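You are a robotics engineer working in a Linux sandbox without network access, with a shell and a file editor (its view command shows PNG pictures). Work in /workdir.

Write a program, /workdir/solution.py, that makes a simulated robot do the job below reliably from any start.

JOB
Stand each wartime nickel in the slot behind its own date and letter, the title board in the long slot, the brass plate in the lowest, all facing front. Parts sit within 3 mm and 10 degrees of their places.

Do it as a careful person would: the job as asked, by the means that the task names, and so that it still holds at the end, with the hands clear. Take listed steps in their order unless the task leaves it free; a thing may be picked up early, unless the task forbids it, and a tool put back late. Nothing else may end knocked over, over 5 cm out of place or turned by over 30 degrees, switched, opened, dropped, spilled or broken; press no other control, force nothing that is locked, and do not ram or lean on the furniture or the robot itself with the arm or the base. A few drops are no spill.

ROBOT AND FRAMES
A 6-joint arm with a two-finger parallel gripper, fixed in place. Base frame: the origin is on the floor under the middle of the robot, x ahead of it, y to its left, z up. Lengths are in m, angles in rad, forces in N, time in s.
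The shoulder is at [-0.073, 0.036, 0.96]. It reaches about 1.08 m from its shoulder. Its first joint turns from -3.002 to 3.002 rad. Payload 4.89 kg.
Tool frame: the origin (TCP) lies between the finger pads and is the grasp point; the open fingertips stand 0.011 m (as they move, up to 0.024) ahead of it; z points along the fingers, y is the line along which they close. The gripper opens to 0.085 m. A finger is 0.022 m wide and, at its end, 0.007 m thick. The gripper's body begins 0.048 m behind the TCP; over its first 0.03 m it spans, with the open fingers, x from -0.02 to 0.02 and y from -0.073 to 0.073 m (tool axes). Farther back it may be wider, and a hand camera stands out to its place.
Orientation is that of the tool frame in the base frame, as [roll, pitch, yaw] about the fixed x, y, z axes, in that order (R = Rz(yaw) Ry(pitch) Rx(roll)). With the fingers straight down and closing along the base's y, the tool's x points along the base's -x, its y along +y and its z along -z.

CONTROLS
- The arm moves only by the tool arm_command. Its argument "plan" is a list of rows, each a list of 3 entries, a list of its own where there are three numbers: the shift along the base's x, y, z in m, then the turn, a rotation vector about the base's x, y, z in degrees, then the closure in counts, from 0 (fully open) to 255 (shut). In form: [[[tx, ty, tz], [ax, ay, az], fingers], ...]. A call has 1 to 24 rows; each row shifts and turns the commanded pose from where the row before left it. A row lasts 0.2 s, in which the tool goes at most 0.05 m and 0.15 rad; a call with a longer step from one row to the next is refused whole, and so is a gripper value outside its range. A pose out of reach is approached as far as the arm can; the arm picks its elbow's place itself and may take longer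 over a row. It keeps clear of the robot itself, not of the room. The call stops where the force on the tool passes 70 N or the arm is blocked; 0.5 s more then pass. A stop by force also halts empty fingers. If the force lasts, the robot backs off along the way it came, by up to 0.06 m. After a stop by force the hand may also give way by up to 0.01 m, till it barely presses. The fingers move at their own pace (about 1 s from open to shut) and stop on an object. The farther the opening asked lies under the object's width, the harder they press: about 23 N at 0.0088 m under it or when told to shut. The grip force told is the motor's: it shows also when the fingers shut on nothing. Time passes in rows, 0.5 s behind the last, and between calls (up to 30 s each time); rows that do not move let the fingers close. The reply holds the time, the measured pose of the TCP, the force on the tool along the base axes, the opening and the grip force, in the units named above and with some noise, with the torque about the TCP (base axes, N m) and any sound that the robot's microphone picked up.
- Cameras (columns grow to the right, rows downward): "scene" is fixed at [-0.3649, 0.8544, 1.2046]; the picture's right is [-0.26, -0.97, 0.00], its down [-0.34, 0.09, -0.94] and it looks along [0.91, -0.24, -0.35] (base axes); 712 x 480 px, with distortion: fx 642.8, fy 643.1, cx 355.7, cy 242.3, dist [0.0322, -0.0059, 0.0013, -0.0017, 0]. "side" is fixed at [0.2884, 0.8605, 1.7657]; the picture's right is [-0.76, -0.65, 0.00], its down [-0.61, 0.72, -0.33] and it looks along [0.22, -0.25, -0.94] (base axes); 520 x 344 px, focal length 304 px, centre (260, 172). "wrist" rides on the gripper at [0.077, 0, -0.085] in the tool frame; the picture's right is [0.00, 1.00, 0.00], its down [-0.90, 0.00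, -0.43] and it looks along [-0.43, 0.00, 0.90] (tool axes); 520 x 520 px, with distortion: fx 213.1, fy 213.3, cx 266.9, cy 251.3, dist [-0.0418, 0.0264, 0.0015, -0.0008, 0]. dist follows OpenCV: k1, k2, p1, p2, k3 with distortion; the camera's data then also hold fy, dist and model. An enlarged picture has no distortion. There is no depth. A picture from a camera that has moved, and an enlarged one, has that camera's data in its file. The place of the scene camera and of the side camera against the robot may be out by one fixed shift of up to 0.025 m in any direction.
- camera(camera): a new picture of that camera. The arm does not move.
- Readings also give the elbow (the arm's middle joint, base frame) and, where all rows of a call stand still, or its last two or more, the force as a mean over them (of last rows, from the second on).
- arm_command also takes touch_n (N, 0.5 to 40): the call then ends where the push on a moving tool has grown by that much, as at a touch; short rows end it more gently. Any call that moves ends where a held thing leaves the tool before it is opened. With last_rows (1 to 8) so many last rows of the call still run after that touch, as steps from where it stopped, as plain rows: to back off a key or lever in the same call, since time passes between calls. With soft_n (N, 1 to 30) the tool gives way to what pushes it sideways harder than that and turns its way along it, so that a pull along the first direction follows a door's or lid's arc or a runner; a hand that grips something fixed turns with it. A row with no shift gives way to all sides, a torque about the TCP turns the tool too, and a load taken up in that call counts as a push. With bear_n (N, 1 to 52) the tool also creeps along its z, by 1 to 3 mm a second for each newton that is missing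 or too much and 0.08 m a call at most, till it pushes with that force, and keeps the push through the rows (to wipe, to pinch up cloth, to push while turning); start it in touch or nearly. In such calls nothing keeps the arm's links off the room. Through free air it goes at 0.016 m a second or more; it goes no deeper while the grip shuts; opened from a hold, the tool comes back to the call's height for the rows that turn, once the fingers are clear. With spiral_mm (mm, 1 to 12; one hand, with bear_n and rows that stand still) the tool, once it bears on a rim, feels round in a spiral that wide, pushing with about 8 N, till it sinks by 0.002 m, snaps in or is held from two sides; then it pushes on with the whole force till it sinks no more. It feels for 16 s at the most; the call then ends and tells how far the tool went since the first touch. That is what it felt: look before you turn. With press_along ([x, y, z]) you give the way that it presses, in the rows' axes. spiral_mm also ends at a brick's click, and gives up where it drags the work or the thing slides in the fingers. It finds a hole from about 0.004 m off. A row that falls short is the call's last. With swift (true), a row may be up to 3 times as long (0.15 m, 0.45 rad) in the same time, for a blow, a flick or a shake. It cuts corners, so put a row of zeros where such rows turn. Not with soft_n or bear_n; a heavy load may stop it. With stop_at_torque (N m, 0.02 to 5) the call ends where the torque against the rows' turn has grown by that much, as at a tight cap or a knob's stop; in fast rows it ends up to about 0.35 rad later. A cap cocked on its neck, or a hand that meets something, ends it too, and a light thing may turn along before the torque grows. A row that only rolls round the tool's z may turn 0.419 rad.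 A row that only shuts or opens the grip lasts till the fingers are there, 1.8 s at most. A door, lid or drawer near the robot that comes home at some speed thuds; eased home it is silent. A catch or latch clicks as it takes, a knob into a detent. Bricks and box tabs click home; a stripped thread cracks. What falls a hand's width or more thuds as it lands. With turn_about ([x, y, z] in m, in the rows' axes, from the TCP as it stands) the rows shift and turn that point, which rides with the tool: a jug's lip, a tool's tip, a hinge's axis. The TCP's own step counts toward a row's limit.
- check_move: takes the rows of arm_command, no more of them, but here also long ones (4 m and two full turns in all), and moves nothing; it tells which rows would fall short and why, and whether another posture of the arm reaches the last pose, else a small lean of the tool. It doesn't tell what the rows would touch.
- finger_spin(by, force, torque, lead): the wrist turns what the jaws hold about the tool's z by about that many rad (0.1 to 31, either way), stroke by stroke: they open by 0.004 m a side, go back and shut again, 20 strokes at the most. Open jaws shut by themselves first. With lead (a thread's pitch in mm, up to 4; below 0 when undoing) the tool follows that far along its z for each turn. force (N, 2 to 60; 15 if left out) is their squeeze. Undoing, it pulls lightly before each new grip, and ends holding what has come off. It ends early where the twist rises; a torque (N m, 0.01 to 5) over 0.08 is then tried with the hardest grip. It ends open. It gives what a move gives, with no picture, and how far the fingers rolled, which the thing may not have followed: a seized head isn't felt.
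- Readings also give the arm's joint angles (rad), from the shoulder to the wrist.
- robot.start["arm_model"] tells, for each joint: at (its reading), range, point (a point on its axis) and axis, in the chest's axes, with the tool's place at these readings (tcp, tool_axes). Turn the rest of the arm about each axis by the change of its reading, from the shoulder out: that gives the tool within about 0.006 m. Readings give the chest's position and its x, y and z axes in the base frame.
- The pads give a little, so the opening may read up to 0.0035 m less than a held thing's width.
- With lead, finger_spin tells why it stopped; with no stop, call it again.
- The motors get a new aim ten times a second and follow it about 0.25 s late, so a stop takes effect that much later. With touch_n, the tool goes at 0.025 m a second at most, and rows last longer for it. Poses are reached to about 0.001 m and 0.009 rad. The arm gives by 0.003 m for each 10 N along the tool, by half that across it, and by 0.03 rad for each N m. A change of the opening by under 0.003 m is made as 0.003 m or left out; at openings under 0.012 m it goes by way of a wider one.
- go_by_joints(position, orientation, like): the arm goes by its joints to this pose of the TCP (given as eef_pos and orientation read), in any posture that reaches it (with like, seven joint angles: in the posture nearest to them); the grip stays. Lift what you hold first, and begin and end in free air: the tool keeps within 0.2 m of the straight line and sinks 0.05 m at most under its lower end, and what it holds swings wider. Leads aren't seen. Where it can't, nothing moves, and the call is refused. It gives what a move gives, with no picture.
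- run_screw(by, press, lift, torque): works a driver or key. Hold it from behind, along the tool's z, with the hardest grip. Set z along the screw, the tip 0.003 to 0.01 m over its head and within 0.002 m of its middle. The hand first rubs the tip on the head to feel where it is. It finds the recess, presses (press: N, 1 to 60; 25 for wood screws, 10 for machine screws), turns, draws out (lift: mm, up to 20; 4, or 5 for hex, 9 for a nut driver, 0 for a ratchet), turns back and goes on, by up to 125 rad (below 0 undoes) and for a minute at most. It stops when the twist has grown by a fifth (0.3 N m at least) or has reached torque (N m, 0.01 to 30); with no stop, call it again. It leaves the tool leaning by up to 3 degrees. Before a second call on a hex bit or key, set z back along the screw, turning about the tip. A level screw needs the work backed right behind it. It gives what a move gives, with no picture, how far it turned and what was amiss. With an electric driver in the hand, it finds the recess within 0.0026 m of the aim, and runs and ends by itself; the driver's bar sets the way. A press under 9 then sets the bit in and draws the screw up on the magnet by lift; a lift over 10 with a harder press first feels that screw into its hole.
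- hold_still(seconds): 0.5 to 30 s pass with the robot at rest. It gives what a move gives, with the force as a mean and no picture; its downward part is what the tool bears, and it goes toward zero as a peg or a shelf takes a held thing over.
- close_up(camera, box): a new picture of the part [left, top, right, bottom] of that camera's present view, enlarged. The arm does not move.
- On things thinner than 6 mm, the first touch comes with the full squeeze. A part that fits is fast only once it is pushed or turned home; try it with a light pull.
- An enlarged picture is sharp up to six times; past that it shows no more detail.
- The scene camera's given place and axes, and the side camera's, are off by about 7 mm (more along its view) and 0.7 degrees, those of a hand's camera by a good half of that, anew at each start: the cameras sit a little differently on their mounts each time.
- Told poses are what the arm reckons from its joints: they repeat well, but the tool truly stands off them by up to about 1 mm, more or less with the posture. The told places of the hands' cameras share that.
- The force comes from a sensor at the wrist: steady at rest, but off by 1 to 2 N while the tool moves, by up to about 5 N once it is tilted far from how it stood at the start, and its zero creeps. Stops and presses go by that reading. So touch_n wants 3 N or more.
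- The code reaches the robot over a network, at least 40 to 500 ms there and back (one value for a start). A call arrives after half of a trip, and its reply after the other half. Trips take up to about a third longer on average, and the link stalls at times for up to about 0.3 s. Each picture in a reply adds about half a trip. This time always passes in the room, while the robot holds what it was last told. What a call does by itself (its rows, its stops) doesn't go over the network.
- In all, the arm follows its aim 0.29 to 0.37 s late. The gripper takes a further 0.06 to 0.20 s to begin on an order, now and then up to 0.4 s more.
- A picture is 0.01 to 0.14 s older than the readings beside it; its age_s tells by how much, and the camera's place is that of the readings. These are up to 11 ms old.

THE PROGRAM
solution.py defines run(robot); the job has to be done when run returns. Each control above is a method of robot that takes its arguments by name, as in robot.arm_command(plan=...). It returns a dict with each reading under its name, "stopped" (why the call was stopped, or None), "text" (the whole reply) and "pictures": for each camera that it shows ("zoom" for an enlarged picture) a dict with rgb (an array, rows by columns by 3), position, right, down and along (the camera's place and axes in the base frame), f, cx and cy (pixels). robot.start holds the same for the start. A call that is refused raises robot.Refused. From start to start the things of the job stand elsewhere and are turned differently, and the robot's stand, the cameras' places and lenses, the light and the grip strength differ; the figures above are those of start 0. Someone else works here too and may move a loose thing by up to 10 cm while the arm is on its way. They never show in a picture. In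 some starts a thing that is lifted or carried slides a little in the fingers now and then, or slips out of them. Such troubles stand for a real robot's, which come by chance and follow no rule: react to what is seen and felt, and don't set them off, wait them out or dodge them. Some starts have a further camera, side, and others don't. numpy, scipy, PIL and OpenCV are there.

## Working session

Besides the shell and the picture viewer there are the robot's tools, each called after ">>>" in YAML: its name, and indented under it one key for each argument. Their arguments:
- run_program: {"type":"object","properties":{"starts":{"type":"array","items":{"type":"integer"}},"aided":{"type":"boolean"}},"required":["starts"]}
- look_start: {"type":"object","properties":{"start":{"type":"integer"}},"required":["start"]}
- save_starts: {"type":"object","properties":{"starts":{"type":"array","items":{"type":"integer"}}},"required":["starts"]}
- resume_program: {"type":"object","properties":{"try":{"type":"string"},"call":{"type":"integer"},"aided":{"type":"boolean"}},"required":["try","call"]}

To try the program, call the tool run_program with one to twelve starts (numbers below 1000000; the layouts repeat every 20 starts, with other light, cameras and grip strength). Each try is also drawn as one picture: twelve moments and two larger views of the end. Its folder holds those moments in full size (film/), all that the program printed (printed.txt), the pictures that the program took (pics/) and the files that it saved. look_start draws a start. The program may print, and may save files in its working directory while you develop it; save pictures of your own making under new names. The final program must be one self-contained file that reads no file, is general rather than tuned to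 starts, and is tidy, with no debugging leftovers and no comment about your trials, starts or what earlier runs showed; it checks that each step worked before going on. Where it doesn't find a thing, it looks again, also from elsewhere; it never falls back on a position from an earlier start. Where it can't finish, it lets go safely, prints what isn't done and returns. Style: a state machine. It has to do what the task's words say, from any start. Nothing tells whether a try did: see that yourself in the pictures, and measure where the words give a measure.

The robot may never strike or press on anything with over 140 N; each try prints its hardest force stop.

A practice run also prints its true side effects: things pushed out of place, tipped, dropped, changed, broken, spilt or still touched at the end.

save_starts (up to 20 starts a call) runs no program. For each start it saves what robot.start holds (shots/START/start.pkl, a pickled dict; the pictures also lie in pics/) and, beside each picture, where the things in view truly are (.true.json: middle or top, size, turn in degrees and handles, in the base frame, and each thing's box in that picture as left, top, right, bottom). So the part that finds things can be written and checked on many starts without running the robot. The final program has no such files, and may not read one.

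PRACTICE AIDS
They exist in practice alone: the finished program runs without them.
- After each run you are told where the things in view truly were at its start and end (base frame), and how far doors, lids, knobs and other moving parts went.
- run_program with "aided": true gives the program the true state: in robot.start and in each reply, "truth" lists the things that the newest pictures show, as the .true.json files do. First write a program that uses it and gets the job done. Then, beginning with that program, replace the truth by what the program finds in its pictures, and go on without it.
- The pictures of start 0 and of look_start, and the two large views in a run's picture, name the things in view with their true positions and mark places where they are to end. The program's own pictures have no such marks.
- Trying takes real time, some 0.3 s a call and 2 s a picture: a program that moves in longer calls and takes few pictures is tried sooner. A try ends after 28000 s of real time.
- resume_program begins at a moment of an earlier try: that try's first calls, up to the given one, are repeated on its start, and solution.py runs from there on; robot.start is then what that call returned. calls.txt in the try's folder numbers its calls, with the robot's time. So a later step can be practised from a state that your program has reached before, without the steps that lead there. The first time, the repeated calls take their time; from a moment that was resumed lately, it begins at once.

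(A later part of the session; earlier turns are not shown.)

>>> run_program:
  starts: [552,553,554,555,556,557,558,559,560,561,562,563]
  aided: false

```text
start 552: the program ran to its end; ended at 808 s after 345 calls; force stops 0; side effects: none; picture: runs/045_start552/film.png
truly, at the start (base frame, m): stepped coin stand middle [0.485, 0.644, 0.795], turned -51.0 degrees; wartime nickel holder middle [0.655, 0.451, 0.793], turned -37.0 degrees; wartime nickel holder middle [0.248, 0.801, 0.793], turned -42.0 degrees; wartime nickel holder middle [0.678, 0.35, 0.793], turned -37.0 degrees; wartime nickel holder middle [0.232, 0.904, 0.793], turned -42.0 degrees; wartime nickel holder middle [0.352, 0.797, 0.793], turned -42.0 degrees; wartime nickel holder middle [0.718, 0.403, 0.793], turned -37.0 degrees; wartime nickel holder middle [0.188, 0.854, 0.793], turned -42.0 degrees; wartime nickel holder middle [0.615, 0.398, 0.793], turned -37.0 degrees; wartime nickel holder middle [0.742, 0.302, 0.793], turned -37.0 degrees; wartime nickel holder middle [0.308, 0.748, 0.793], turned -42.0 degrees; wartime nickel holder middle [0.292, 0.85, 0.793], turned -42.0 degrees; title board middle [0.761, 0.458, 0.81], turned -37.0 degrees; brass plate middle [0.339, 0.902, 0.782], turned -42.0 degrees; second nickel board middle [0.72, 0.404, 0.774], turned -37.0 degrees
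truly, at the end (base frame, m): stepped coin stand middle [0.485, 0.644, 0.795], turned -51.0 degrees; wartime nickel holder middle [0.389, 0.688, 0.806], turned -51.0 degrees; wartime nickel holder middle [0.429, 0.639, 0.806], turned -51.0 degrees; wartime nickel holder middle [0.468, 0.59, 0.806], turned -51.0 degrees; wartime nickel holder middle [0.508, 0.541, 0.806], turned -51.0 degrees; wartime nickel holder middle [0.426, 0.718, 0.826], turned -51.0 degrees; wartime nickel holder middle [0.466, 0.669, 0.826], turned -51.0 degrees; wartime nickel holder middle [0.506, 0.62, 0.826], turned -51.0 degrees; wartime nickel holder middle [0.545, 0.571, 0.826], turned -51.0 degrees; wartime nickel holder middle [0.483, 0.724, 0.846], turned -51.0 degrees; wartime nickel holder middle [0.523, 0.675, 0.846], turned -51.0 degrees; wartime nickel holder middle [0.563, 0.626, 0.846], turned -51.0 degrees; title board middle [0.551, 0.697, 0.854], turned -51.0 degrees; brass plate middle [0.416, 0.588, 0.78], turned -51.0 degrees; first nickel board middle [0.293, 0.851, 0.768], turned -42.0 degrees; second nickel board middle [0.719, 0.404, 0.774], turned -37.0 degrees
All parts stand in their slots.

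start 553: the program ran to its end; ended at 834 s after 388 calls; force stops 0; side effects: none; picture: runs/045_start553/film.png
truly, at the start (base frame, m): stepped coin stand middle [0.484, 0.515, 0.796], turned -150.0 degrees; wartime nickel holder middle [0.662, 0.329, 0.793], turned -50.0 degrees; wartime nickel holder middle [0.228, 0.657, 0.793], turned -42.0 degrees; wartime nickel holder middle [0.663, 0.225, 0.793], turned -50.0 degrees; wartime nickel holder middle [0.212, 0.759, 0.793], turned -42.0 degrees; wartime nickel holder middle [0.332, 0.653, 0.793], turned -42.0 degrees; wartime nickel holder middle [0.714, 0.268, 0.793], turned -50.0 degrees; wartime nickel holder middle [0.168, 0.71, 0.793], turned -42.0 degrees; wartime nickel holder middle [0.612, 0.286, 0.793], turned -50.0 degrees; wartime nickel holder middle [0.715, 0.164, 0.793], turned -50.0 degrees; wartime nickel holder middle [0.288, 0.603, 0.793], turned -42.0 degrees; wartime nickel holder middle [0.272, 0.706, 0.793], turned -42.0 degrees; title board middle [0.767, 0.313, 0.81], turned -50.0 degrees; brass plate middle [0.319, 0.758, 0.782], turned -42.0 degrees
truly, at the end (base frame, m): stepped coin stand middle [0.484, 0.515, 0.796], turned -150.0 degrees; wartime nickel holder middle [0.544, 0.601, 0.808], turned -151.0 degrees; wartime nickel holder middle [0.489, 0.57, 0.808], turned -150.0 degrees; wartime nickel holder middle [0.435, 0.539, 0.808], turned -150.0 degrees; wartime nickel holder middle [0.38, 0.508, 0.808], turned -150.0 degrees; wartime nickel holder middle [0.567, 0.559, 0.827], turned -150.0 degrees; wartime nickel holder middle [0.513, 0.528, 0.827], turned -150.0 degrees; wartime nickel holder middle [0.458, 0.497, 0.827], turned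 -150.0 degrees; wartime nickel holder middle [0.403, 0.466, 0.827], turned -150.0 degrees; wartime nickel holder middle [0.564, 0.502, 0.847], turned -150.0 degrees; wartime nickel holder middle [0.509, 0.471, 0.847], turned -150.0 degrees; wartime nickel holder middle [0.455, 0.439, 0.847], turned -150.0 degrees; title board middle [0.527, 0.439, 0.855], turned -150.0 degrees; brass plate middle [0.44, 0.591, 0.783], turned -150.0 degrees; nickel middle [0.569, 0.839, 0.763], turned 25.0 degrees; nickel middle [0.589, 0.822, 0.763], turned 33.0 degrees
truly, parts that move: scale tare button slides from 0 (shut) to 2 (open) mm: -0 at the start, -0 to -0 on the way, -0 at the end
All parts stand in their slots.

start 554: the program ran to its end; ended at 830 s after 374 calls; force stops 0; side effects: none; picture: runs/045_start554/film.png
truly, at the start (base frame, m): stepped coin stand middle [0.553, 0.525, 0.795], turned -126.0 degrees; wartime nickel holder middle [0.698, 0.35, 0.793], turned -45.0 degrees; wartime nickel holder middle [0.293, 0.702, 0.793], turned -46.0 degrees; wartime nickel holder middle [0.708, 0.247, 0.793], turned -45.0 degrees; wartime nickel holder middle [0.284, 0.805, 0.793], turned -46.0 degrees; wartime nickel holder middle [0.396, 0.691, 0.793], turned -46.0 degrees; wartime nickel holder middle [0.754, 0.294, 0.793], turned -45.0 degrees; wartime nickel holder middle [0.237, 0.759, 0.793], turned -46.0 degrees; wartime nickel holder middle [0.651, 0.304, 0.793], turned -45.0 degrees; wartime nickel holder middle [0.765, 0.191, 0.793], turned -45.0 degrees; wartime nickel holder middle [0.349, 0.644, 0.793], turned -46.0 degrees; wartime nickel holder middle [0.34, 0.748, 0.793], turned -46.0 degrees; title board middle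 [0.804, 0.344, 0.81], turned -45.0 degrees; brass plate middle [0.39, 0.797, 0.782], turned -46.0 degrees; second nickel board middle [0.756, 0.296, 0.774], turned -45.0 degrees
truly, at the end (base frame, m): stepped coin stand middle [0.553, 0.525, 0.795], turned -126.0 degrees; wartime nickel holder middle [0.571, 0.628, 0.807], turned -126.0 degrees; wartime nickel holder middle [0.534, 0.577, 0.807], turned -126.0 degrees; wartime nickel holder middle [0.498, 0.526, 0.806], turned -126.0 degrees; wartime nickel holder middle [0.461, 0.475, 0.806], turned -126.0 degrees; wartime nickel holder middle [0.61, 0.6, 0.827], turned -126.0 degrees; wartime nickel holder middle [0.573, 0.549, 0.827], turned -126.0 degrees; wartime nickel holder middle [0.536, 0.498, 0.826], turned -126.0 degrees; wartime nickel holder middle [0.5, 0.447, 0.826], turned -126.0 degrees; wartime nickel holder middle [0.63, 0.547, 0.847], turned -126.0 degrees; wartime nickel holder middle [0.594, 0.496, 0.846], turned -125.0 degrees; wartime nickel holder middle [0.557, 0.445, 0.846], turned -126.0 degrees; title board middle [0.623, 0.475, 0.855], turned -126.0 degrees; brass plate middle [0.482, 0.576, 0.78], turned -126.0 degrees; first nickel board middle [0.341, 0.749, 0.768], turned -46.0 degrees; nickel middle [0.64, 0.839, 0.763], turned 25.0 degrees
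All parts stand in their slots.

start 555: the program ran to its end; ended at 924 s after 417 calls; force stops 0; side effects: none; picture: runs/045_start555/film.png
truly, at the start (base frame, m): stepped coin stand middle [0.551, 0.483, 0.795], turned -46.0 degrees; wartime nickel holder middle [0.734, 0.335, 0.793], turned -43.0 degrees; wartime nickel holder middle [0.302, 0.668, 0.793], turned -58.0 degrees; wartime nickel holder middle [0.747, 0.232, 0.793], turned -43.0 degrees; wartime nickel holder middle [0.315, 0.771, 0.793], turned -58.0 degrees; wartime nickel holder middle [0.4, 0.636, 0.793], turned -58.0 degrees; wartime nickel holder middle [0.793, 0.28, 0.793], turned -43.0 degrees; wartime nickel holder middle [0.259, 0.736, 0.793], turned -58.0 degrees; wartime nickel holder middle [0.689, 0.287, 0.793], turned -43.0 degrees; wartime nickel holder middle [0.805, 0.177, 0.793], turned -43.0 degrees; wartime nickel holder middle [0.345, 0.6, 0.793], turned -58.0 degrees; wartime nickel holder middle [0.358, 0.703, 0.793], turned -58.0 degrees; title board middle [0.841, 0.331, 0.81], turned -43.0 degrees; brass plate middle [0.417, 0.741, 0.782], turned -58.0 degrees
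truly, at the end (base frame, m): stepped coin stand middle [0.551, 0.483, 0.795], turned -46.0 degrees; wartime nickel holder middle [0.451, 0.518, 0.806], turned -46.0 degrees; wartime nickel holder middle [0.495, 0.473, 0.806], turned -46.0 degrees; wartime nickel holder middle [0.539, 0.428, 0.806], turned -46.0 degrees; wartime nickel holder middle [0.583, 0.383, 0.806], turned -46.0 degrees; wartime nickel holder middle [0.485, 0.552, 0.826], turned -46.0 degrees; wartime nickel holder middle [0.53, 0.507, 0.826], turned -46.0 degrees; wartime nickel holder middle [0.573, 0.462, 0.826], turned -46.0 degrees; wartime nickel holder middle [0.618, 0.417, 0.826], turned -46.0 degrees; wartime nickel holder middle [0.542, 0.563, 0.846], turned -46.0 degrees; wartime nickel holder middle [0.586, 0.518, 0.846], turned -46.0 degrees; wartime nickel holder middle [0.63, 0.473, 0.846], turned -46.0 degrees; title board middle [0.612, 0.543, 0.854], turned -46.0 degrees; brass plate middle [0.487, 0.422, 0.78], turned -45.0 degrees; first nickel board middle [0.359, 0.704, 0.768], turned -57.0 degrees; second nickel board middle [0.794, 0.281, 0.774], turned -43.0 degrees
truly, parts that move: coin case lid turns from 0 (shut) to 105 (open) degrees: -0 at the start, -0 to -0 on the way, -0 at the end; scale tare button slides from 0 (shut) to 2 (open) mm: -0 at the start, -0 to -0 on the way, -0 at the end
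All parts stand in their slots.

start 556: the program ran to its end; ended at 720 s after 362 calls; force stops 0; side effects: none; picture: runs/045_start556/film.png
truly, at the start (base frame, m): stepped coin stand middle [0.52, 0.516, 0.795], turned -43.0 degrees; wartime nickel holder middle [0.698, 0.374, 0.793], turned -47.0 degrees; wartime nickel holder middle [0.246, 0.71, 0.793], turned -52.0 degrees; wartime nickel holder middle [0.703, 0.27, 0.793], turned -47.0 degrees; wartime nickel holder middle [0.249, 0.814, 0.793], turned -52.0 degrees; wartime nickel holder middle [0.348, 0.688, 0.793], turned -52.0 degrees; wartime nickel holder middle [0.752, 0.315, 0.793], turned -47.0 degrees; wartime nickel holder middle [0.197, 0.774, 0.793], turned -52.0 degrees; wartime nickel holder middle [0.649, 0.329, 0.793], turned -47.0 degrees; wartime nickel holder middle [0.758, 0.211, 0.793], turned -47.0 degrees; wartime nickel holder middle [0.296, 0.647, 0.793], turned -52.0 degrees; wartime nickel holder middle [0.298, 0.751, 0.793], turned -52.0 degrees; title board middle [0.804, 0.362, 0.81], turned -47.0 degrees; brass plate middle [0.354, 0.794, 0.782], turned -52.0 degrees
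truly, at the end (base frame, m): stepped coin stand middle [0.52, 0.516, 0.795], turned -43.0 degrees; wartime nickel holder middle [0.419, 0.546, 0.806], turned -43.0 degrees; wartime nickel holder middle [0.466, 0.504, 0.806], turned -43.0 degrees; wartime nickel holder middle [0.512, 0.461, 0.806], turned -43.0 degrees; wartime nickel holder middle [0.558, 0.418, 0.806], turned -43.0 degrees; wartime nickel holder middle [0.452, 0.581, 0.826], turned -43.0 degrees; wartime nickel holder middle [0.499, 0.539, 0.826], turned -43.0 degrees; wartime nickel holder middle [0.544, 0.496, 0.826], turned -43.0 degrees; wartime nickel holder middle [0.591, 0.454, 0.826], turned -43.0 degrees; wartime nickel holder middle [0.508, 0.595, 0.846], turned -43.0 degrees; wartime nickel holder middle [0.554, 0.553, 0.846], turned -43.0 degrees; wartime nickel holder middle [0.601, 0.51, 0.846], turned -43.0 degrees; title board middle [0.578, 0.579, 0.854], turned -43.0 degrees; brass plate middle [0.46, 0.451, 0.78], turned -43.0 degrees; second nickel board middle [0.753, 0.316, 0.774], turned -47.0 degrees; first nickel board middle [0.299, 0.751, 0.768], turned -52.0 degrees
truly, parts that move: coin case lid turns from 0 (shut) to 105 (open) degrees: -0 at the start, -0 to -0 on the way, -0 at the end
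All parts stand in their slots.

start 557: the program ran to its end; ended at 812 s after 371 calls; force stops 0; side effects: none; picture: runs/045_start557/film.png
truly, at the start (base frame, m): stepped coin stand middle [0.45, 0.669, 0.795], turned -46.0 degrees; wartime nickel holder middle [0.64, 0.505, 0.793], turned -42.0 degrees; wartime nickel holder middle [0.171, 0.839, 0.793], turned -46.0 degrees; wartime nickel holder middle [0.656, 0.402, 0.793], turned -42.0 degrees; wartime nickel holder middle [0.162, 0.942, 0.793], turned -46.0 degrees; wartime nickel holder middle [0.274, 0.828, 0.793], turned -46.0 degrees; wartime nickel holder middle [0.7, 0.451, 0.793], turned -42.0 degrees; wartime nickel holder middle [0.115, 0.896, 0.793], turned -46.0 degrees; wartime nickel holder middle [0.596, 0.455, 0.793], turned -42.0 degrees; wartime nickel holder middle [0.716, 0.349, 0.793], turned -42.0 degrees; wartime nickel holder middle [0.226, 0.782, 0.793], turned -46.0 degrees; wartime nickel holder middle [0.218, 0.885, 0.793], turned -46.0 degrees; title board middle [0.746, 0.504, 0.81], turned -42.0 degrees; brass plate middle [0.268, 0.934, 0.782], turned -46.0 degrees
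truly, at the end (base frame, m): stepped coin stand middle [0.45, 0.669, 0.795], turned -46.0 degrees; wartime nickel holder middle [0.352, 0.705, 0.806], turned -47.0 degrees; wartime nickel holder middle [0.395, 0.66, 0.806], turned -47.0 degrees; wartime nickel holder middle [0.438, 0.614, 0.806], turned -47.0 degrees; wartime nickel holder middle [0.481, 0.568, 0.806], turned -46.0 degrees; wartime nickel holder middle [0.386, 0.738, 0.826], turned -46.0 degrees; wartime nickel holder middle [0.43, 0.692, 0.826], turned -47.0 degrees; wartime nickel holder middle [0.473, 0.647, 0.826], turned -46.0 degrees; wartime nickel holder middle [0.516, 0.601, 0.826], turned -47.0 degrees; wartime nickel holder middle [0.442, 0.749, 0.846], turned -47.0 degrees; wartime nickel holder middle [0.486, 0.703, 0.846], turned -47.0 degrees; wartime nickel holder middle [0.529, 0.657, 0.846], turned -47.0 degrees; title board middle [0.512, 0.727, 0.854], turned -46.0 degrees; brass plate middle [0.386, 0.608, 0.78], turned -46.0 degrees; first nickel board middle [0.216, 0.883, 0.768], turned -46.0 degrees; second nickel board middle [0.699, 0.451, 0.774], turned -42.0 degrees
truly, parts that move: scale tare button slides from 0 (shut) to 2 (open) mm: -0 at the start, -0 to -0 on the way, -0 at the end
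All parts stand in their slots.

start 558: the program ran to its end; ended at 726 s after 355 calls; force stops 0; side effects: none; picture: runs/045_start558/film.png
truly, at the start (base frame, m): stepped coin stand middle [0.578, 0.55, 0.795], turned -44.0 degrees; wartime nickel holder middle [0.744, 0.409, 0.793], turned -49.0 degrees; wartime nickel holder middle [0.338, 0.719, 0.793], turned -52.0 degrees; wartime nickel holder middle [0.747, 0.305, 0.793], turned -49.0 degrees; wartime nickel holder middle [0.341, 0.822, 0.793], turned -52.0 degrees; wartime nickel holder middle [0.439, 0.696, 0.793], turned -52.0 degrees; wartime nickel holder middle [0.797, 0.349, 0.793], turned -49.0 degrees; wartime nickel holder middle [0.289, 0.781, 0.793], turned -52.0 degrees; wartime nickel holder middle [0.694, 0.366, 0.793], turned -49.0 degrees; wartime nickel holder middle [0.8, 0.245, 0.793], turned -49.0 degrees; wartime nickel holder middle [0.387, 0.656, 0.793], turned -52.0 degrees; wartime nickel holder middle [0.39, 0.759, 0.793], turned -52.0 degrees; title board middle [0.849, 0.395, 0.81], turned -49.0 degrees; brass plate middle [0.445, 0.803, 0.782], turned -52.0 degrees; first nickel board middle [0.392, 0.761, 0.768], turned -52.0 degrees
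truly, at the end (base frame, m): stepped coin stand middle [0.578, 0.55, 0.795], turned -44.0 degrees; wartime nickel holder middle [0.478, 0.582, 0.806], turned -44.0 degrees; wartime nickel holder middle [0.523, 0.538, 0.806], turned -44.0 degrees; wartime nickel holder middle [0.568, 0.495, 0.806], turned -44.0 degrees; wartime nickel holder middle [0.613, 0.45, 0.806], turned -44.0 degrees; wartime nickel holder middle [0.512, 0.617, 0.826], turned -44.0 degrees; wartime nickel holder middle [0.557, 0.573, 0.826], turned -44.0 degrees; wartime nickel holder middle [0.602, 0.528, 0.826], turned -44.0 degrees; wartime nickel holder middle [0.646, 0.485, 0.826], turned -44.0 degrees; wartime nickel holder middle [0.568, 0.629, 0.846], turned -44.0 degrees; wartime nickel holder middle [0.612, 0.585, 0.846], turned -44.0 degrees; wartime nickel holder middle [0.657, 0.541, 0.846], turned -44.0 degrees; title board middle [0.638, 0.611, 0.854], turned -44.0 degrees; brass plate middle [0.516, 0.487, 0.78], turned -44.0 degrees; second nickel board middle [0.796, 0.348, 0.774], turned -49.0 degrees; first nickel board middle [0.39, 0.759, 0.768], turned -52.0 degrees
truly, parts that move: scale tare button slides from 0 (shut) to 2 (open) mm: -0 at the start, -0 to -0 on the way, -0 at the end
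All parts stand in their slots.

start 559: the program ran to its end; ended at 802 s after 357 calls; force stops 0; side effects: none; picture: runs/045_start559/film.png
truly, at the start (base frame, m): stepped coin stand middle [0.542, 0.585, 0.795], turned -43.0 degrees; wartime nickel holder middle [0.691, 0.43, 0.793], turned -40.0 degrees; wartime nickel holder middle [0.25, 0.77, 0.793], turned -37.0 degrees; wartime nickel holder middle [0.71, 0.328, 0.793], turned -40.0 degrees; wartime nickel holder middle [0.226, 0.871, 0.793], turned -37.0 degrees; wartime nickel holder middle [0.354, 0.775, 0.793], turned -37.0 degrees; wartime nickel holder middle [0.752, 0.378, 0.793], turned -40.0 degrees; wartime nickel holder middle [0.186, 0.818, 0.793], turned -37.0 degrees; wartime nickel holder middle [0.649, 0.379, 0.793], turned -40.0 degrees; wartime nickel holder middle [0.771, 0.276, 0.793], turned -40.0 degrees; wartime nickel holder middle [0.314, 0.722, 0.793], turned -37.0 degrees; wartime nickel holder middle [0.29, 0.823, 0.793], turned -37.0 degrees; title board middle [0.798, 0.431, 0.81], turned -40.0 degrees; brass plate middle [0.332, 0.879, 0.782], turned -37.0 degrees
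truly, at the end (base frame, m): stepped coin stand middle [0.542, 0.585, 0.795], turned -43.0 degrees; wartime nickel holder middle [0.442, 0.616, 0.806], turned -42.0 degrees; wartime nickel holder middle [0.488, 0.573, 0.806], turned -43.0 degrees; wartime nickel holder middle [0.534, 0.53, 0.806], turned -42.0 degrees; wartime nickel holder middle [0.58, 0.487, 0.806], turned -42.0 degrees; wartime nickel holder middle [0.474, 0.65, 0.826], turned -43.0 degrees; wartime nickel holder middle [0.521, 0.608, 0.826], turned -42.0 degrees; wartime nickel holder middle [0.566, 0.565, 0.826], turned -43.0 degrees; wartime nickel holder middle [0.612, 0.522, 0.826], turned -42.0 degrees; wartime nickel holder middle [0.53, 0.665, 0.846], turned -43.0 degrees; wartime nickel holder middle [0.576, 0.622, 0.846], turned -43.0 degrees; wartime nickel holder middle [0.622, 0.578, 0.846], turned -43.0 degrees; title board middle [0.6, 0.648, 0.854], turned -43.0 degrees; brass plate middle [0.482, 0.521, 0.78], turned -43.0 degrees; second nickel board middle [0.754, 0.38, 0.774], turned -40.0 degrees; first nickel board middle [0.292, 0.825, 0.768], turned -37.0 degrees
All parts stand in their slots.

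start 560: the program ran to its end; ended at 944 s after 433 calls; force stops 0; side effects: none; picture: runs/045_start560/film.png
truly, at the start (base frame, m): stepped coin stand middle [0.515, 0.667, 0.795], turned -49.0 degrees; wartime nickel holder middle [0.675, 0.543, 0.793], turned -43.0 degrees; wartime nickel holder middle [0.271, 0.825, 0.793], turned -44.0 degrees; wartime nickel holder middle [0.688, 0.44, 0.793], turned -43.0 degrees; wartime nickel holder middle [0.26, 0.928, 0.793], turned -44.0 degrees; wartime nickel holder middle [0.374, 0.816, 0.793], turned -44.0 degrees; wartime nickel holder middle [0.733, 0.488, 0.793], turned -43.0 degrees; wartime nickel holder middle [0.214, 0.881, 0.793], turned -44.0 degrees; wartime nickel holder middle [0.63, 0.495, 0.793], turned -43.0 degrees; wartime nickel holder middle [0.746, 0.385, 0.793], turned -43.0 degrees; wartime nickel holder middle [0.328, 0.769, 0.793], turned -44.0 degrees; wartime nickel holder middle [0.317, 0.872, 0.793], turned -44.0 degrees; title board middle [0.782, 0.539, 0.81], turned -43.0 degrees; brass plate middle [0.366, 0.922, 0.782], turned -44.0 degrees
truly, at the end (base frame, m): stepped coin stand middle [0.515, 0.667, 0.795], turned -49.0 degrees; wartime nickel holder middle [0.418, 0.709, 0.806], turned -49.0 degrees; wartime nickel holder middle [0.459, 0.661, 0.806], turned -49.0 degrees; wartime nickel holder middle [0.5, 0.613, 0.806], turned -49.0 degrees; wartime nickel holder middle [0.542, 0.566, 0.806], turned -50.0 degrees; wartime nickel holder middle [0.454, 0.74, 0.826], turned -50.0 degrees; wartime nickel holder middle [0.495, 0.692, 0.826], turned -49.0 degrees; wartime nickel holder middle [0.537, 0.645, 0.826], turned -50.0 degrees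; wartime nickel holder middle [0.578, 0.597, 0.826], turned -49.0 degrees; wartime nickel holder middle [0.511, 0.748, 0.846], turned -49.0 degrees; wartime nickel holder middle [0.553, 0.7, 0.846], turned -49.0 degrees; wartime nickel holder middle [0.594, 0.652, 0.846], turned -49.0 degrees; title board middle [0.767, 0.576, 0.787], turned -44.0 degrees; brass plate middle [0.448, 0.61, 0.78], turned -49.0 degrees; first nickel board middle [0.319, 0.874, 0.768], turned -44.0 degrees; second nickel board middle [0.735, 0.489, 0.774], turned -43.0 degrees
truly, parts that move: scale tare button slides from 0 (shut) to 2 (open) mm: -0 at the start, -0 to -0 on the way, -0 at the end
Not done: title board

start 561: the program ran to its end; ended at 1072 s after 534 calls; force stops 0; side effects: none; picture: runs/045_start561/film.png
truly, at the start (base frame, m): stepped coin stand middle [0.541, 0.603, 0.795], turned -50.0 degrees; wartime nickel holder middle [0.682, 0.411, 0.793], turned -47.0 degrees; wartime nickel holder middle [0.277, 0.751, 0.793], turned -33.0 degrees; wartime nickel holder middle [0.688, 0.308, 0.793], turned -47.0 degrees; wartime nickel holder middle [0.245, 0.85, 0.793], turned -33.0 degrees; wartime nickel holder middle [0.38, 0.763, 0.793], turned -33.0 degrees; wartime nickel holder middle [0.737, 0.353, 0.793], turned -47.0 degrees; wartime nickel holder middle [0.209, 0.794, 0.793], turned -33.0 degrees; wartime nickel holder middle [0.634, 0.366, 0.793], turned -47.0 degrees; wartime nickel holder middle [0.743, 0.249, 0.793], turned -47.0 degrees; wartime nickel holder middle [0.344, 0.708, 0.793], turned -33.0 degrees; wartime nickel holder middle [0.312, 0.806, 0.793], turned -33.0 degrees; title board middle [0.788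, 0.4, 0.81], turned -47.0 degrees; brass plate middle [0.35, 0.865, 0.782], turned -33.0 degrees
truly, at the end (base frame, m): stepped coin stand middle [0.541, 0.603, 0.795], turned -50.0 degrees; wartime nickel holder middle [0.445, 0.645, 0.806], turned -49.0 degrees; wartime nickel holder middle [0.486, 0.597, 0.806], turned -50.0 degrees; wartime nickel holder middle [0.526, 0.549, 0.806], turned -50.0 degrees; wartime nickel holder middle [0.567, 0.501, 0.806], turned -50.0 degrees; wartime nickel holder middle [0.481, 0.676, 0.826], turned -50.0 degrees; wartime nickel holder middle [0.522, 0.628, 0.826], turned -50.0 degrees; wartime nickel holder middle [0.563, 0.581, 0.826], turned -49.0 degrees; wartime nickel holder middle [0.604, 0.533, 0.826], turned -49.0 degrees; wartime nickel holder middle [0.539, 0.683, 0.846], turned -49.0 degrees; wartime nickel holder middle [0.579, 0.636, 0.846], turned -50.0 degrees; wartime nickel holder middle [0.62, 0.587, 0.846], turned -50.0 degrees; title board middle [0.607, 0.659, 0.854], turned -49.0 degrees; brass plate middle [0.474, 0.546, 0.78], turned -49.0 degrees; first nickel board middle [0.313, 0.807, 0.768], turned -33.0 degrees; second nickel board middle [0.738, 0.353, 0.774], turned -47.0 degrees
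All parts stand in their slots.

start 562: the program ran to its end; ended at 922 s after 406 calls; force stops 0; side effects: none; picture: runs/045_start562/film.png
truly, at the start (base frame, m): stepped coin stand middle [0.535, 0.632, 0.795], turned -42.0 degrees; wartime nickel holder middle [0.722, 0.465, 0.793], turned -37.0 degrees; wartime nickel holder middle [0.31, 0.8, 0.793], turned -39.0 degrees; wartime nickel holder middle [0.746, 0.364, 0.793], turned -37.0 degrees; wartime nickel holder middle [0.29, 0.902, 0.793], turned -39.0 degrees; wartime nickel holder middle [0.414, 0.8, 0.793], turned -39.0 degrees; wartime nickel holder middle [0.786, 0.417, 0.793], turned -37.0 degrees; wartime nickel holder middle [0.249, 0.851, 0.793], turned -39.0 degrees; wartime nickel holder middle [0.682, 0.412, 0.793], turned -37.0 degrees; wartime nickel holder middle [0.81, 0.316, 0.793], turned -37.0 degrees; wartime nickel holder middle [0.372, 0.749, 0.793], turned -39.0 degrees; wartime nickel holder middle [0.352, 0.851, 0.793], turned -39.0 degrees; title board middle [0.828, 0.473, 0.81], turned -37.0 degrees; brass plate middle [0.397, 0.905, 0.782], turned -39.0 degrees
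truly, at the end (base frame, m): stepped coin stand middle [0.535, 0.632, 0.795], turned -42.0 degrees; wartime nickel holder middle [0.433, 0.662, 0.806], turned -43.0 degrees; wartime nickel holder middle [0.48, 0.62, 0.806], turned -43.0 degrees; wartime nickel holder middle [0.527, 0.577, 0.806], turned -42.0 degrees; wartime nickel holder middle [0.573, 0.535, 0.806], turned -43.0 degrees; wartime nickel holder middle [0.465, 0.697, 0.826], turned -42.0 degrees; wartime nickel holder middle [0.512, 0.655, 0.826], turned -43.0 degrees; wartime nickel holder middle [0.559, 0.612, 0.826], turned -43.0 degrees; wartime nickel holder middle [0.606, 0.57, 0.826], turned -42.0 degrees; wartime nickel holder middle [0.521, 0.712, 0.846], turned -42.0 degrees; wartime nickel holder middle [0.568, 0.669, 0.846], turned -43.0 degrees; wartime nickel holder middle [0.614, 0.627, 0.846], turned -43.0 degrees; title board middle [0.593, 0.696, 0.854], turned -42.0 degrees; brass plate middle [0.475, 0.567, 0.78], turned -42.0 degrees; first nickel board middle [0.35, 0.849, 0.768], turned -39.0 degrees; second nickel board middle [0.782, 0.412, 0.774], turned -37.0 degrees
All parts stand in their slots.

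start 563: the program ran to its end; ended at 978 s after 422 calls; force stops 0; side effects: none; picture: runs/045_start563/film.png
truly, at the start (base frame, m): stepped coin stand middle [0.679, 0.639, 0.796], turned -147.0 degrees; wartime nickel holder middle [0.759, 0.451, 0.793], turned -47.0 degrees; wartime nickel holder middle [0.307, 0.785, 0.793], turned -48.0 degrees; wartime nickel holder middle [0.765, 0.348, 0.793], turned -47.0 degrees; wartime nickel holder middle [0.303, 0.889, 0.793], turned -48.0 degrees; wartime nickel holder middle [0.41, 0.77, 0.793], turned -48.0 degrees; wartime nickel holder middle [0.813, 0.393, 0.793], turned -47.0 degrees; wartime nickel holder middle [0.254, 0.845, 0.793], turned -48.0 degrees; wartime nickel holder middle [0.71, 0.407, 0.793], turned -47.0 degrees; wartime nickel holder middle [0.819, 0.289, 0.793], turned -47.0 degrees; wartime nickel holder middle [0.361, 0.726, 0.793], turned -48.0 degrees; wartime nickel holder middle [0.356, 0.829, 0.793], turned -48.0 degrees; title board middle [0.865, 0.44, 0.81], turned -47.0 degrees; brass plate middle [0.408, 0.876, 0.782], turned -48.0 degrees
truly, at the end (base frame, m): stepped coin stand middle [0.679, 0.639, 0.796], turned -147.0 degrees; wartime nickel holder middle [0.733, 0.729, 0.808], turned -147.0 degrees; wartime nickel holder middle [0.68, 0.694, 0.807], turned -147.0 degrees; wartime nickel holder middle [0.627, 0.66, 0.807], turned -147.0 degrees; wartime nickel holder middle [0.574, 0.626, 0.806], turned -147.0 degrees; wartime nickel holder middle [0.759, 0.689, 0.828], turned -147.0 degrees; wartime nickel holder middle [0.706, 0.654, 0.827], turned -147.0 degrees; wartime nickel holder middle [0.653, 0.62, 0.827], turned -147.0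 degrees; wartime nickel holder middle [0.6, 0.585, 0.826], turned -147.0 degrees; wartime nickel holder middle [0.758, 0.631, 0.848], turned -147.0 degrees; wartime nickel holder middle [0.705, 0.597, 0.847], turned -147.0 degrees; wartime nickel holder middle [0.653, 0.562, 0.847], turned -147.0 degrees; title board middle [0.725, 0.567, 0.856], turned -147.0 degrees; brass plate middle [0.63, 0.713, 0.781], turned -147.0 degrees; first nickel board middle [0.358, 0.831, 0.768], turned -48.0 degrees; nickel middle [0.696, 0.928, 0.763], turned 33.0 degrees
truly, parts that move: scale tare button slides from 0 (shut) to 2 (open) mm: -0 at the start, -0 to -0 on the way, -0 at the end
All parts stand in their slots.
```

```bash
cd /workdir && cp solution.py old/solution_v10_clean_run045.py && ls runs/045_start560 && cat runs/045_start560/printed.txt && wc -l runs/045_start560/calls.txt && wc -l src/*.py
```

```text
calls.txt
film
film.png
pics
printed.txt
solution.py
Not done: title board
433 runs/045_start560/calls.txt
  231 src/a_model.py
  254 src/b_vision.py
  220 src/b_vision2.py
  258 src/c_arm.py
  159 src/d_plan.py
  256 src/e_room.py
  549 src/f_job.py
   69 src/zz_dev.py
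 1996 total
```

View /workdir/runs/045_start560/film.png

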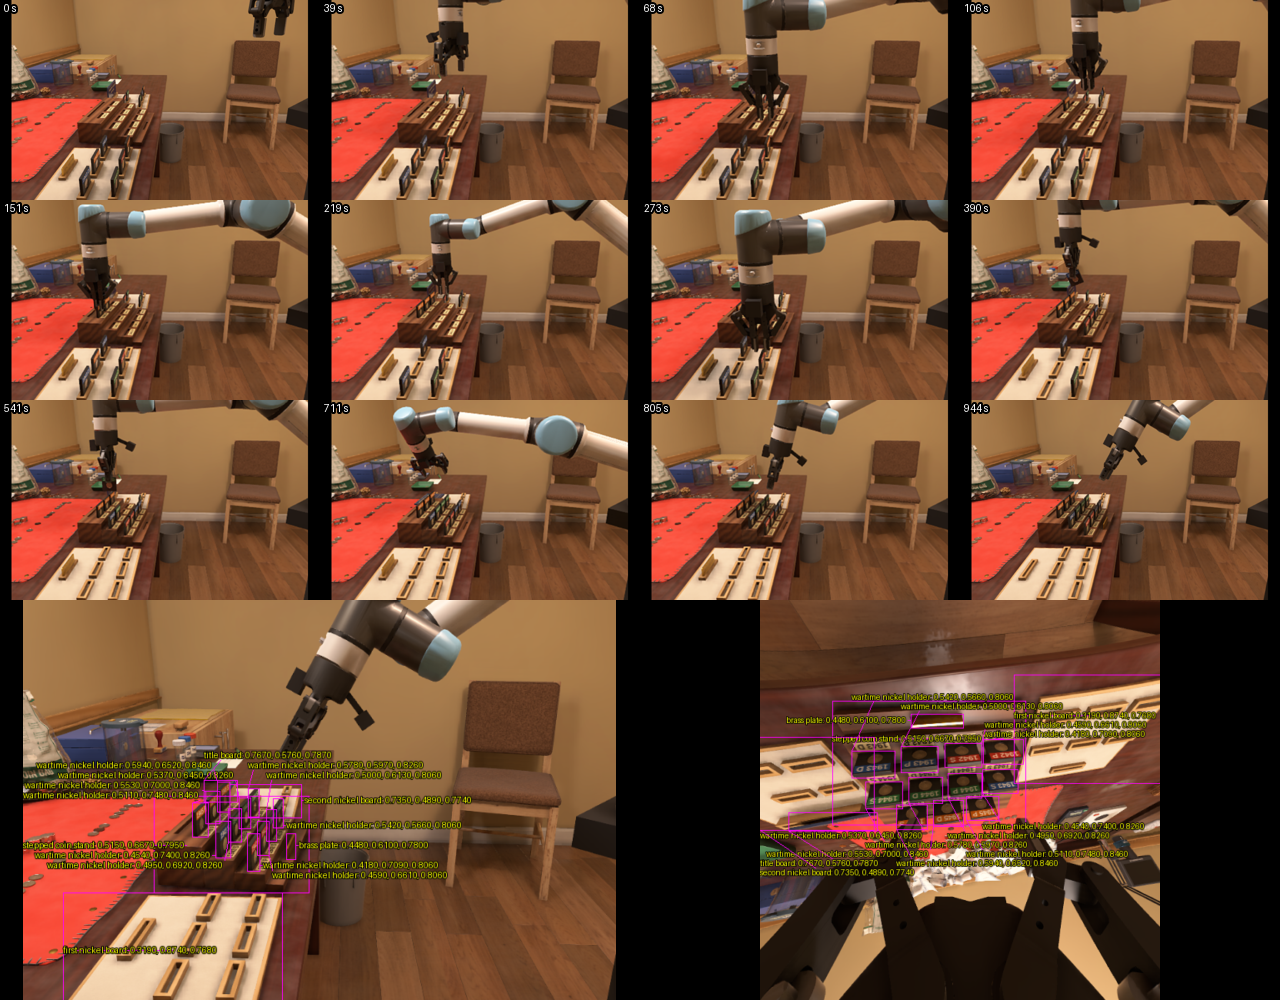

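```bash
cd /workdir && ls runs/045_start560/pics | grep png | tr '\n' ' ' ; echo; cut -c1-150 runs/045_start560/calls.txt | sed -n '255,433p' | awk '{print substr($0,1,110)}' | head -120
```

```text
000_scene.png 000_side.png 000_wrist.png 003_zoom.png 005_zoom.png 008_zoom.png 011_zoom.png 014_zoom.png 017_zoom.png 020_zoom.png 023_zoom.png 026_zoom.png 029_zoom.png 043_zoom.png 055_zoom.png 058_zoom.png 073_zoom.png 087_zoom.png 090_zoom.png 103_zoom.png 116_zoom.png 118_zoom.png 135_zoom.png 147_zoom.png 149_zoom.png 162_zoom.png 174_zoom.png 176_zoom.png 190_zoom.png 204_zoom.png 207_zoom.png 217_zoom.png 228_zoom.png 230_zoom.png 243_zoom.png 254_zoom.png 256_zoom.png 268_zoom.png 279_zoom.png 281_zoom.png 297_zoom.png 306_zoom.png 333_zoom.png 335_zoom.png 344_zoom.png 355_zoom.png 357_zoom.png 372_zoom.png 374_zoom.png 376_zoom.png 378_zoom.png 393_zoom.png 395_zoom.png 397_zoom.png 399_zoom.png 413_zoom.png 415_zoom.png 417_zoom.png 419_zoom.png 424_zoom.png 436_zoom.png 447_zoom.png 449_zoom.png 451_zoom.png 453_zoom.png 455_zoom.png 457_zoom.png 459_zoom.png 461_zoom.png 463_zoom.png 466_zoom.png 468_zoom.png 470_zoom.png 472_zoom.png 474_zoom.png 476_zoom.png 478_zoom.png 480_zoom.png 483_zoom.png 485_zoom.png 
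255 550.0 s arm_command
256 551.2 s arm_command
257 552.4 s arm_command
258 553.9 s arm_command
259 557.1 s arm_command
260 559.4 s arm_command
261 563.8 s arm_command
262 564.0 s close_up
263 568.0 s arm_command
264 572.4 s arm_command
265 573.6 s arm_command
266 574.8 s arm_command
267 575.9 s arm_command
268 577.1 s arm_command
269 578.7 s arm_command
270 581.8 s arm_command
271 584.6 s arm_command
272 586.6 s arm_command
273 587.8 s arm_command
274 589.7 s arm_command
275 592.8 s arm_command
276 595.4 s arm_command
277 596.7 s arm_command
278 597.9 s arm_command
279 599.1 s arm_command
280 600.2 s arm_command
281 602.0 s arm_command
282 605.2 s arm_command
283 607.2 s arm_command
284 608.7 s arm_command
285 610.1 s arm_command
286 612.7 s arm_command
287 612.8 s close_up
288 615.6 s arm_command
289 615.7 s close_up
290 618.1 s arm_command
291 621.9 s arm_command
292 623.1 s arm_command
293 624.2 s arm_command
294 627.0 s arm_command
295 628.8 s arm_command
296 630.1 s arm_command
297 635.0 s arm_command
298 635.1 s close_up
299 639.2 s arm_command
300 643.6 s arm_command
301 644.8 s arm_command
302 646.2 s arm_command
303 649.4 s arm_command
304 651.5 s arm_command
305 653.1 s arm_command
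306 654.5 s arm_command
307 657.1 s arm_command
308 657.2 s close_up
309 660.1 s arm_command
310 660.3 s close_up
311 662.8 s arm_command
312 665.2 s arm_command
313 666.4 s arm_command
314 667.6 s arm_command
315 668.7 s arm_command
316 669.9 s arm_command
317 672.7 s arm_command
318 673.8 s arm_command
319 675.0 s arm_command
320 676.8 s arm_command
321 678.5 s arm_command
322 681.2 s arm_command
323 684.6 s arm_command
324 684.7 s close_up
325 686.9 s arm_command
326 687.0 s close_up
327 692.6 s arm_command
328 692.8 s close_up
329 695.2 s arm_command
330 695.3 s close_up
331 706.4 s arm_command
332 711.1 s arm_command
333 716.5 s arm_command
334 717.6 s arm_command
335 718.8 s arm_command
336 720.0 s arm_command
337 721.1 s arm_command
338 723.9 s arm_command
339 725.3 s arm_command
340 727.2 s arm_command
341 732.8 s arm_command
342 738.5 s arm_command
343 739.7 s arm_command
344 739.8 s close_up
345 742.2 s arm_command
346 742.4 s close_up
347 744.6 s arm_command
348 744.8 s close_up
349 747.2 s arm_command
350 747.3 s close_up
351 756.9 s arm_command
352 761.5 s arm_command
353 766.9 s arm_command
354 768.1 s arm_command
355 769.3 s arm_command
356 770.5 s arm_command
357 771.6 s arm_command
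358 774.6 s arm_command
359 776.0 s arm_command
360 777.9 s arm_command
361 783.5 s arm_command
362 784.5 s arm_command
363 784.6 s close_up
364 788.1 s arm_command
365 788.2 s close_up
366 793.3 s arm_command
367 793.4 s close_up
368 795.7 s arm_command
369 795.8 s close_up
370 805.2 s arm_command
371 810.8 s arm_command
372 811.9 s arm_command
373 812.0 s close_up
374 817.8 s arm_command
```

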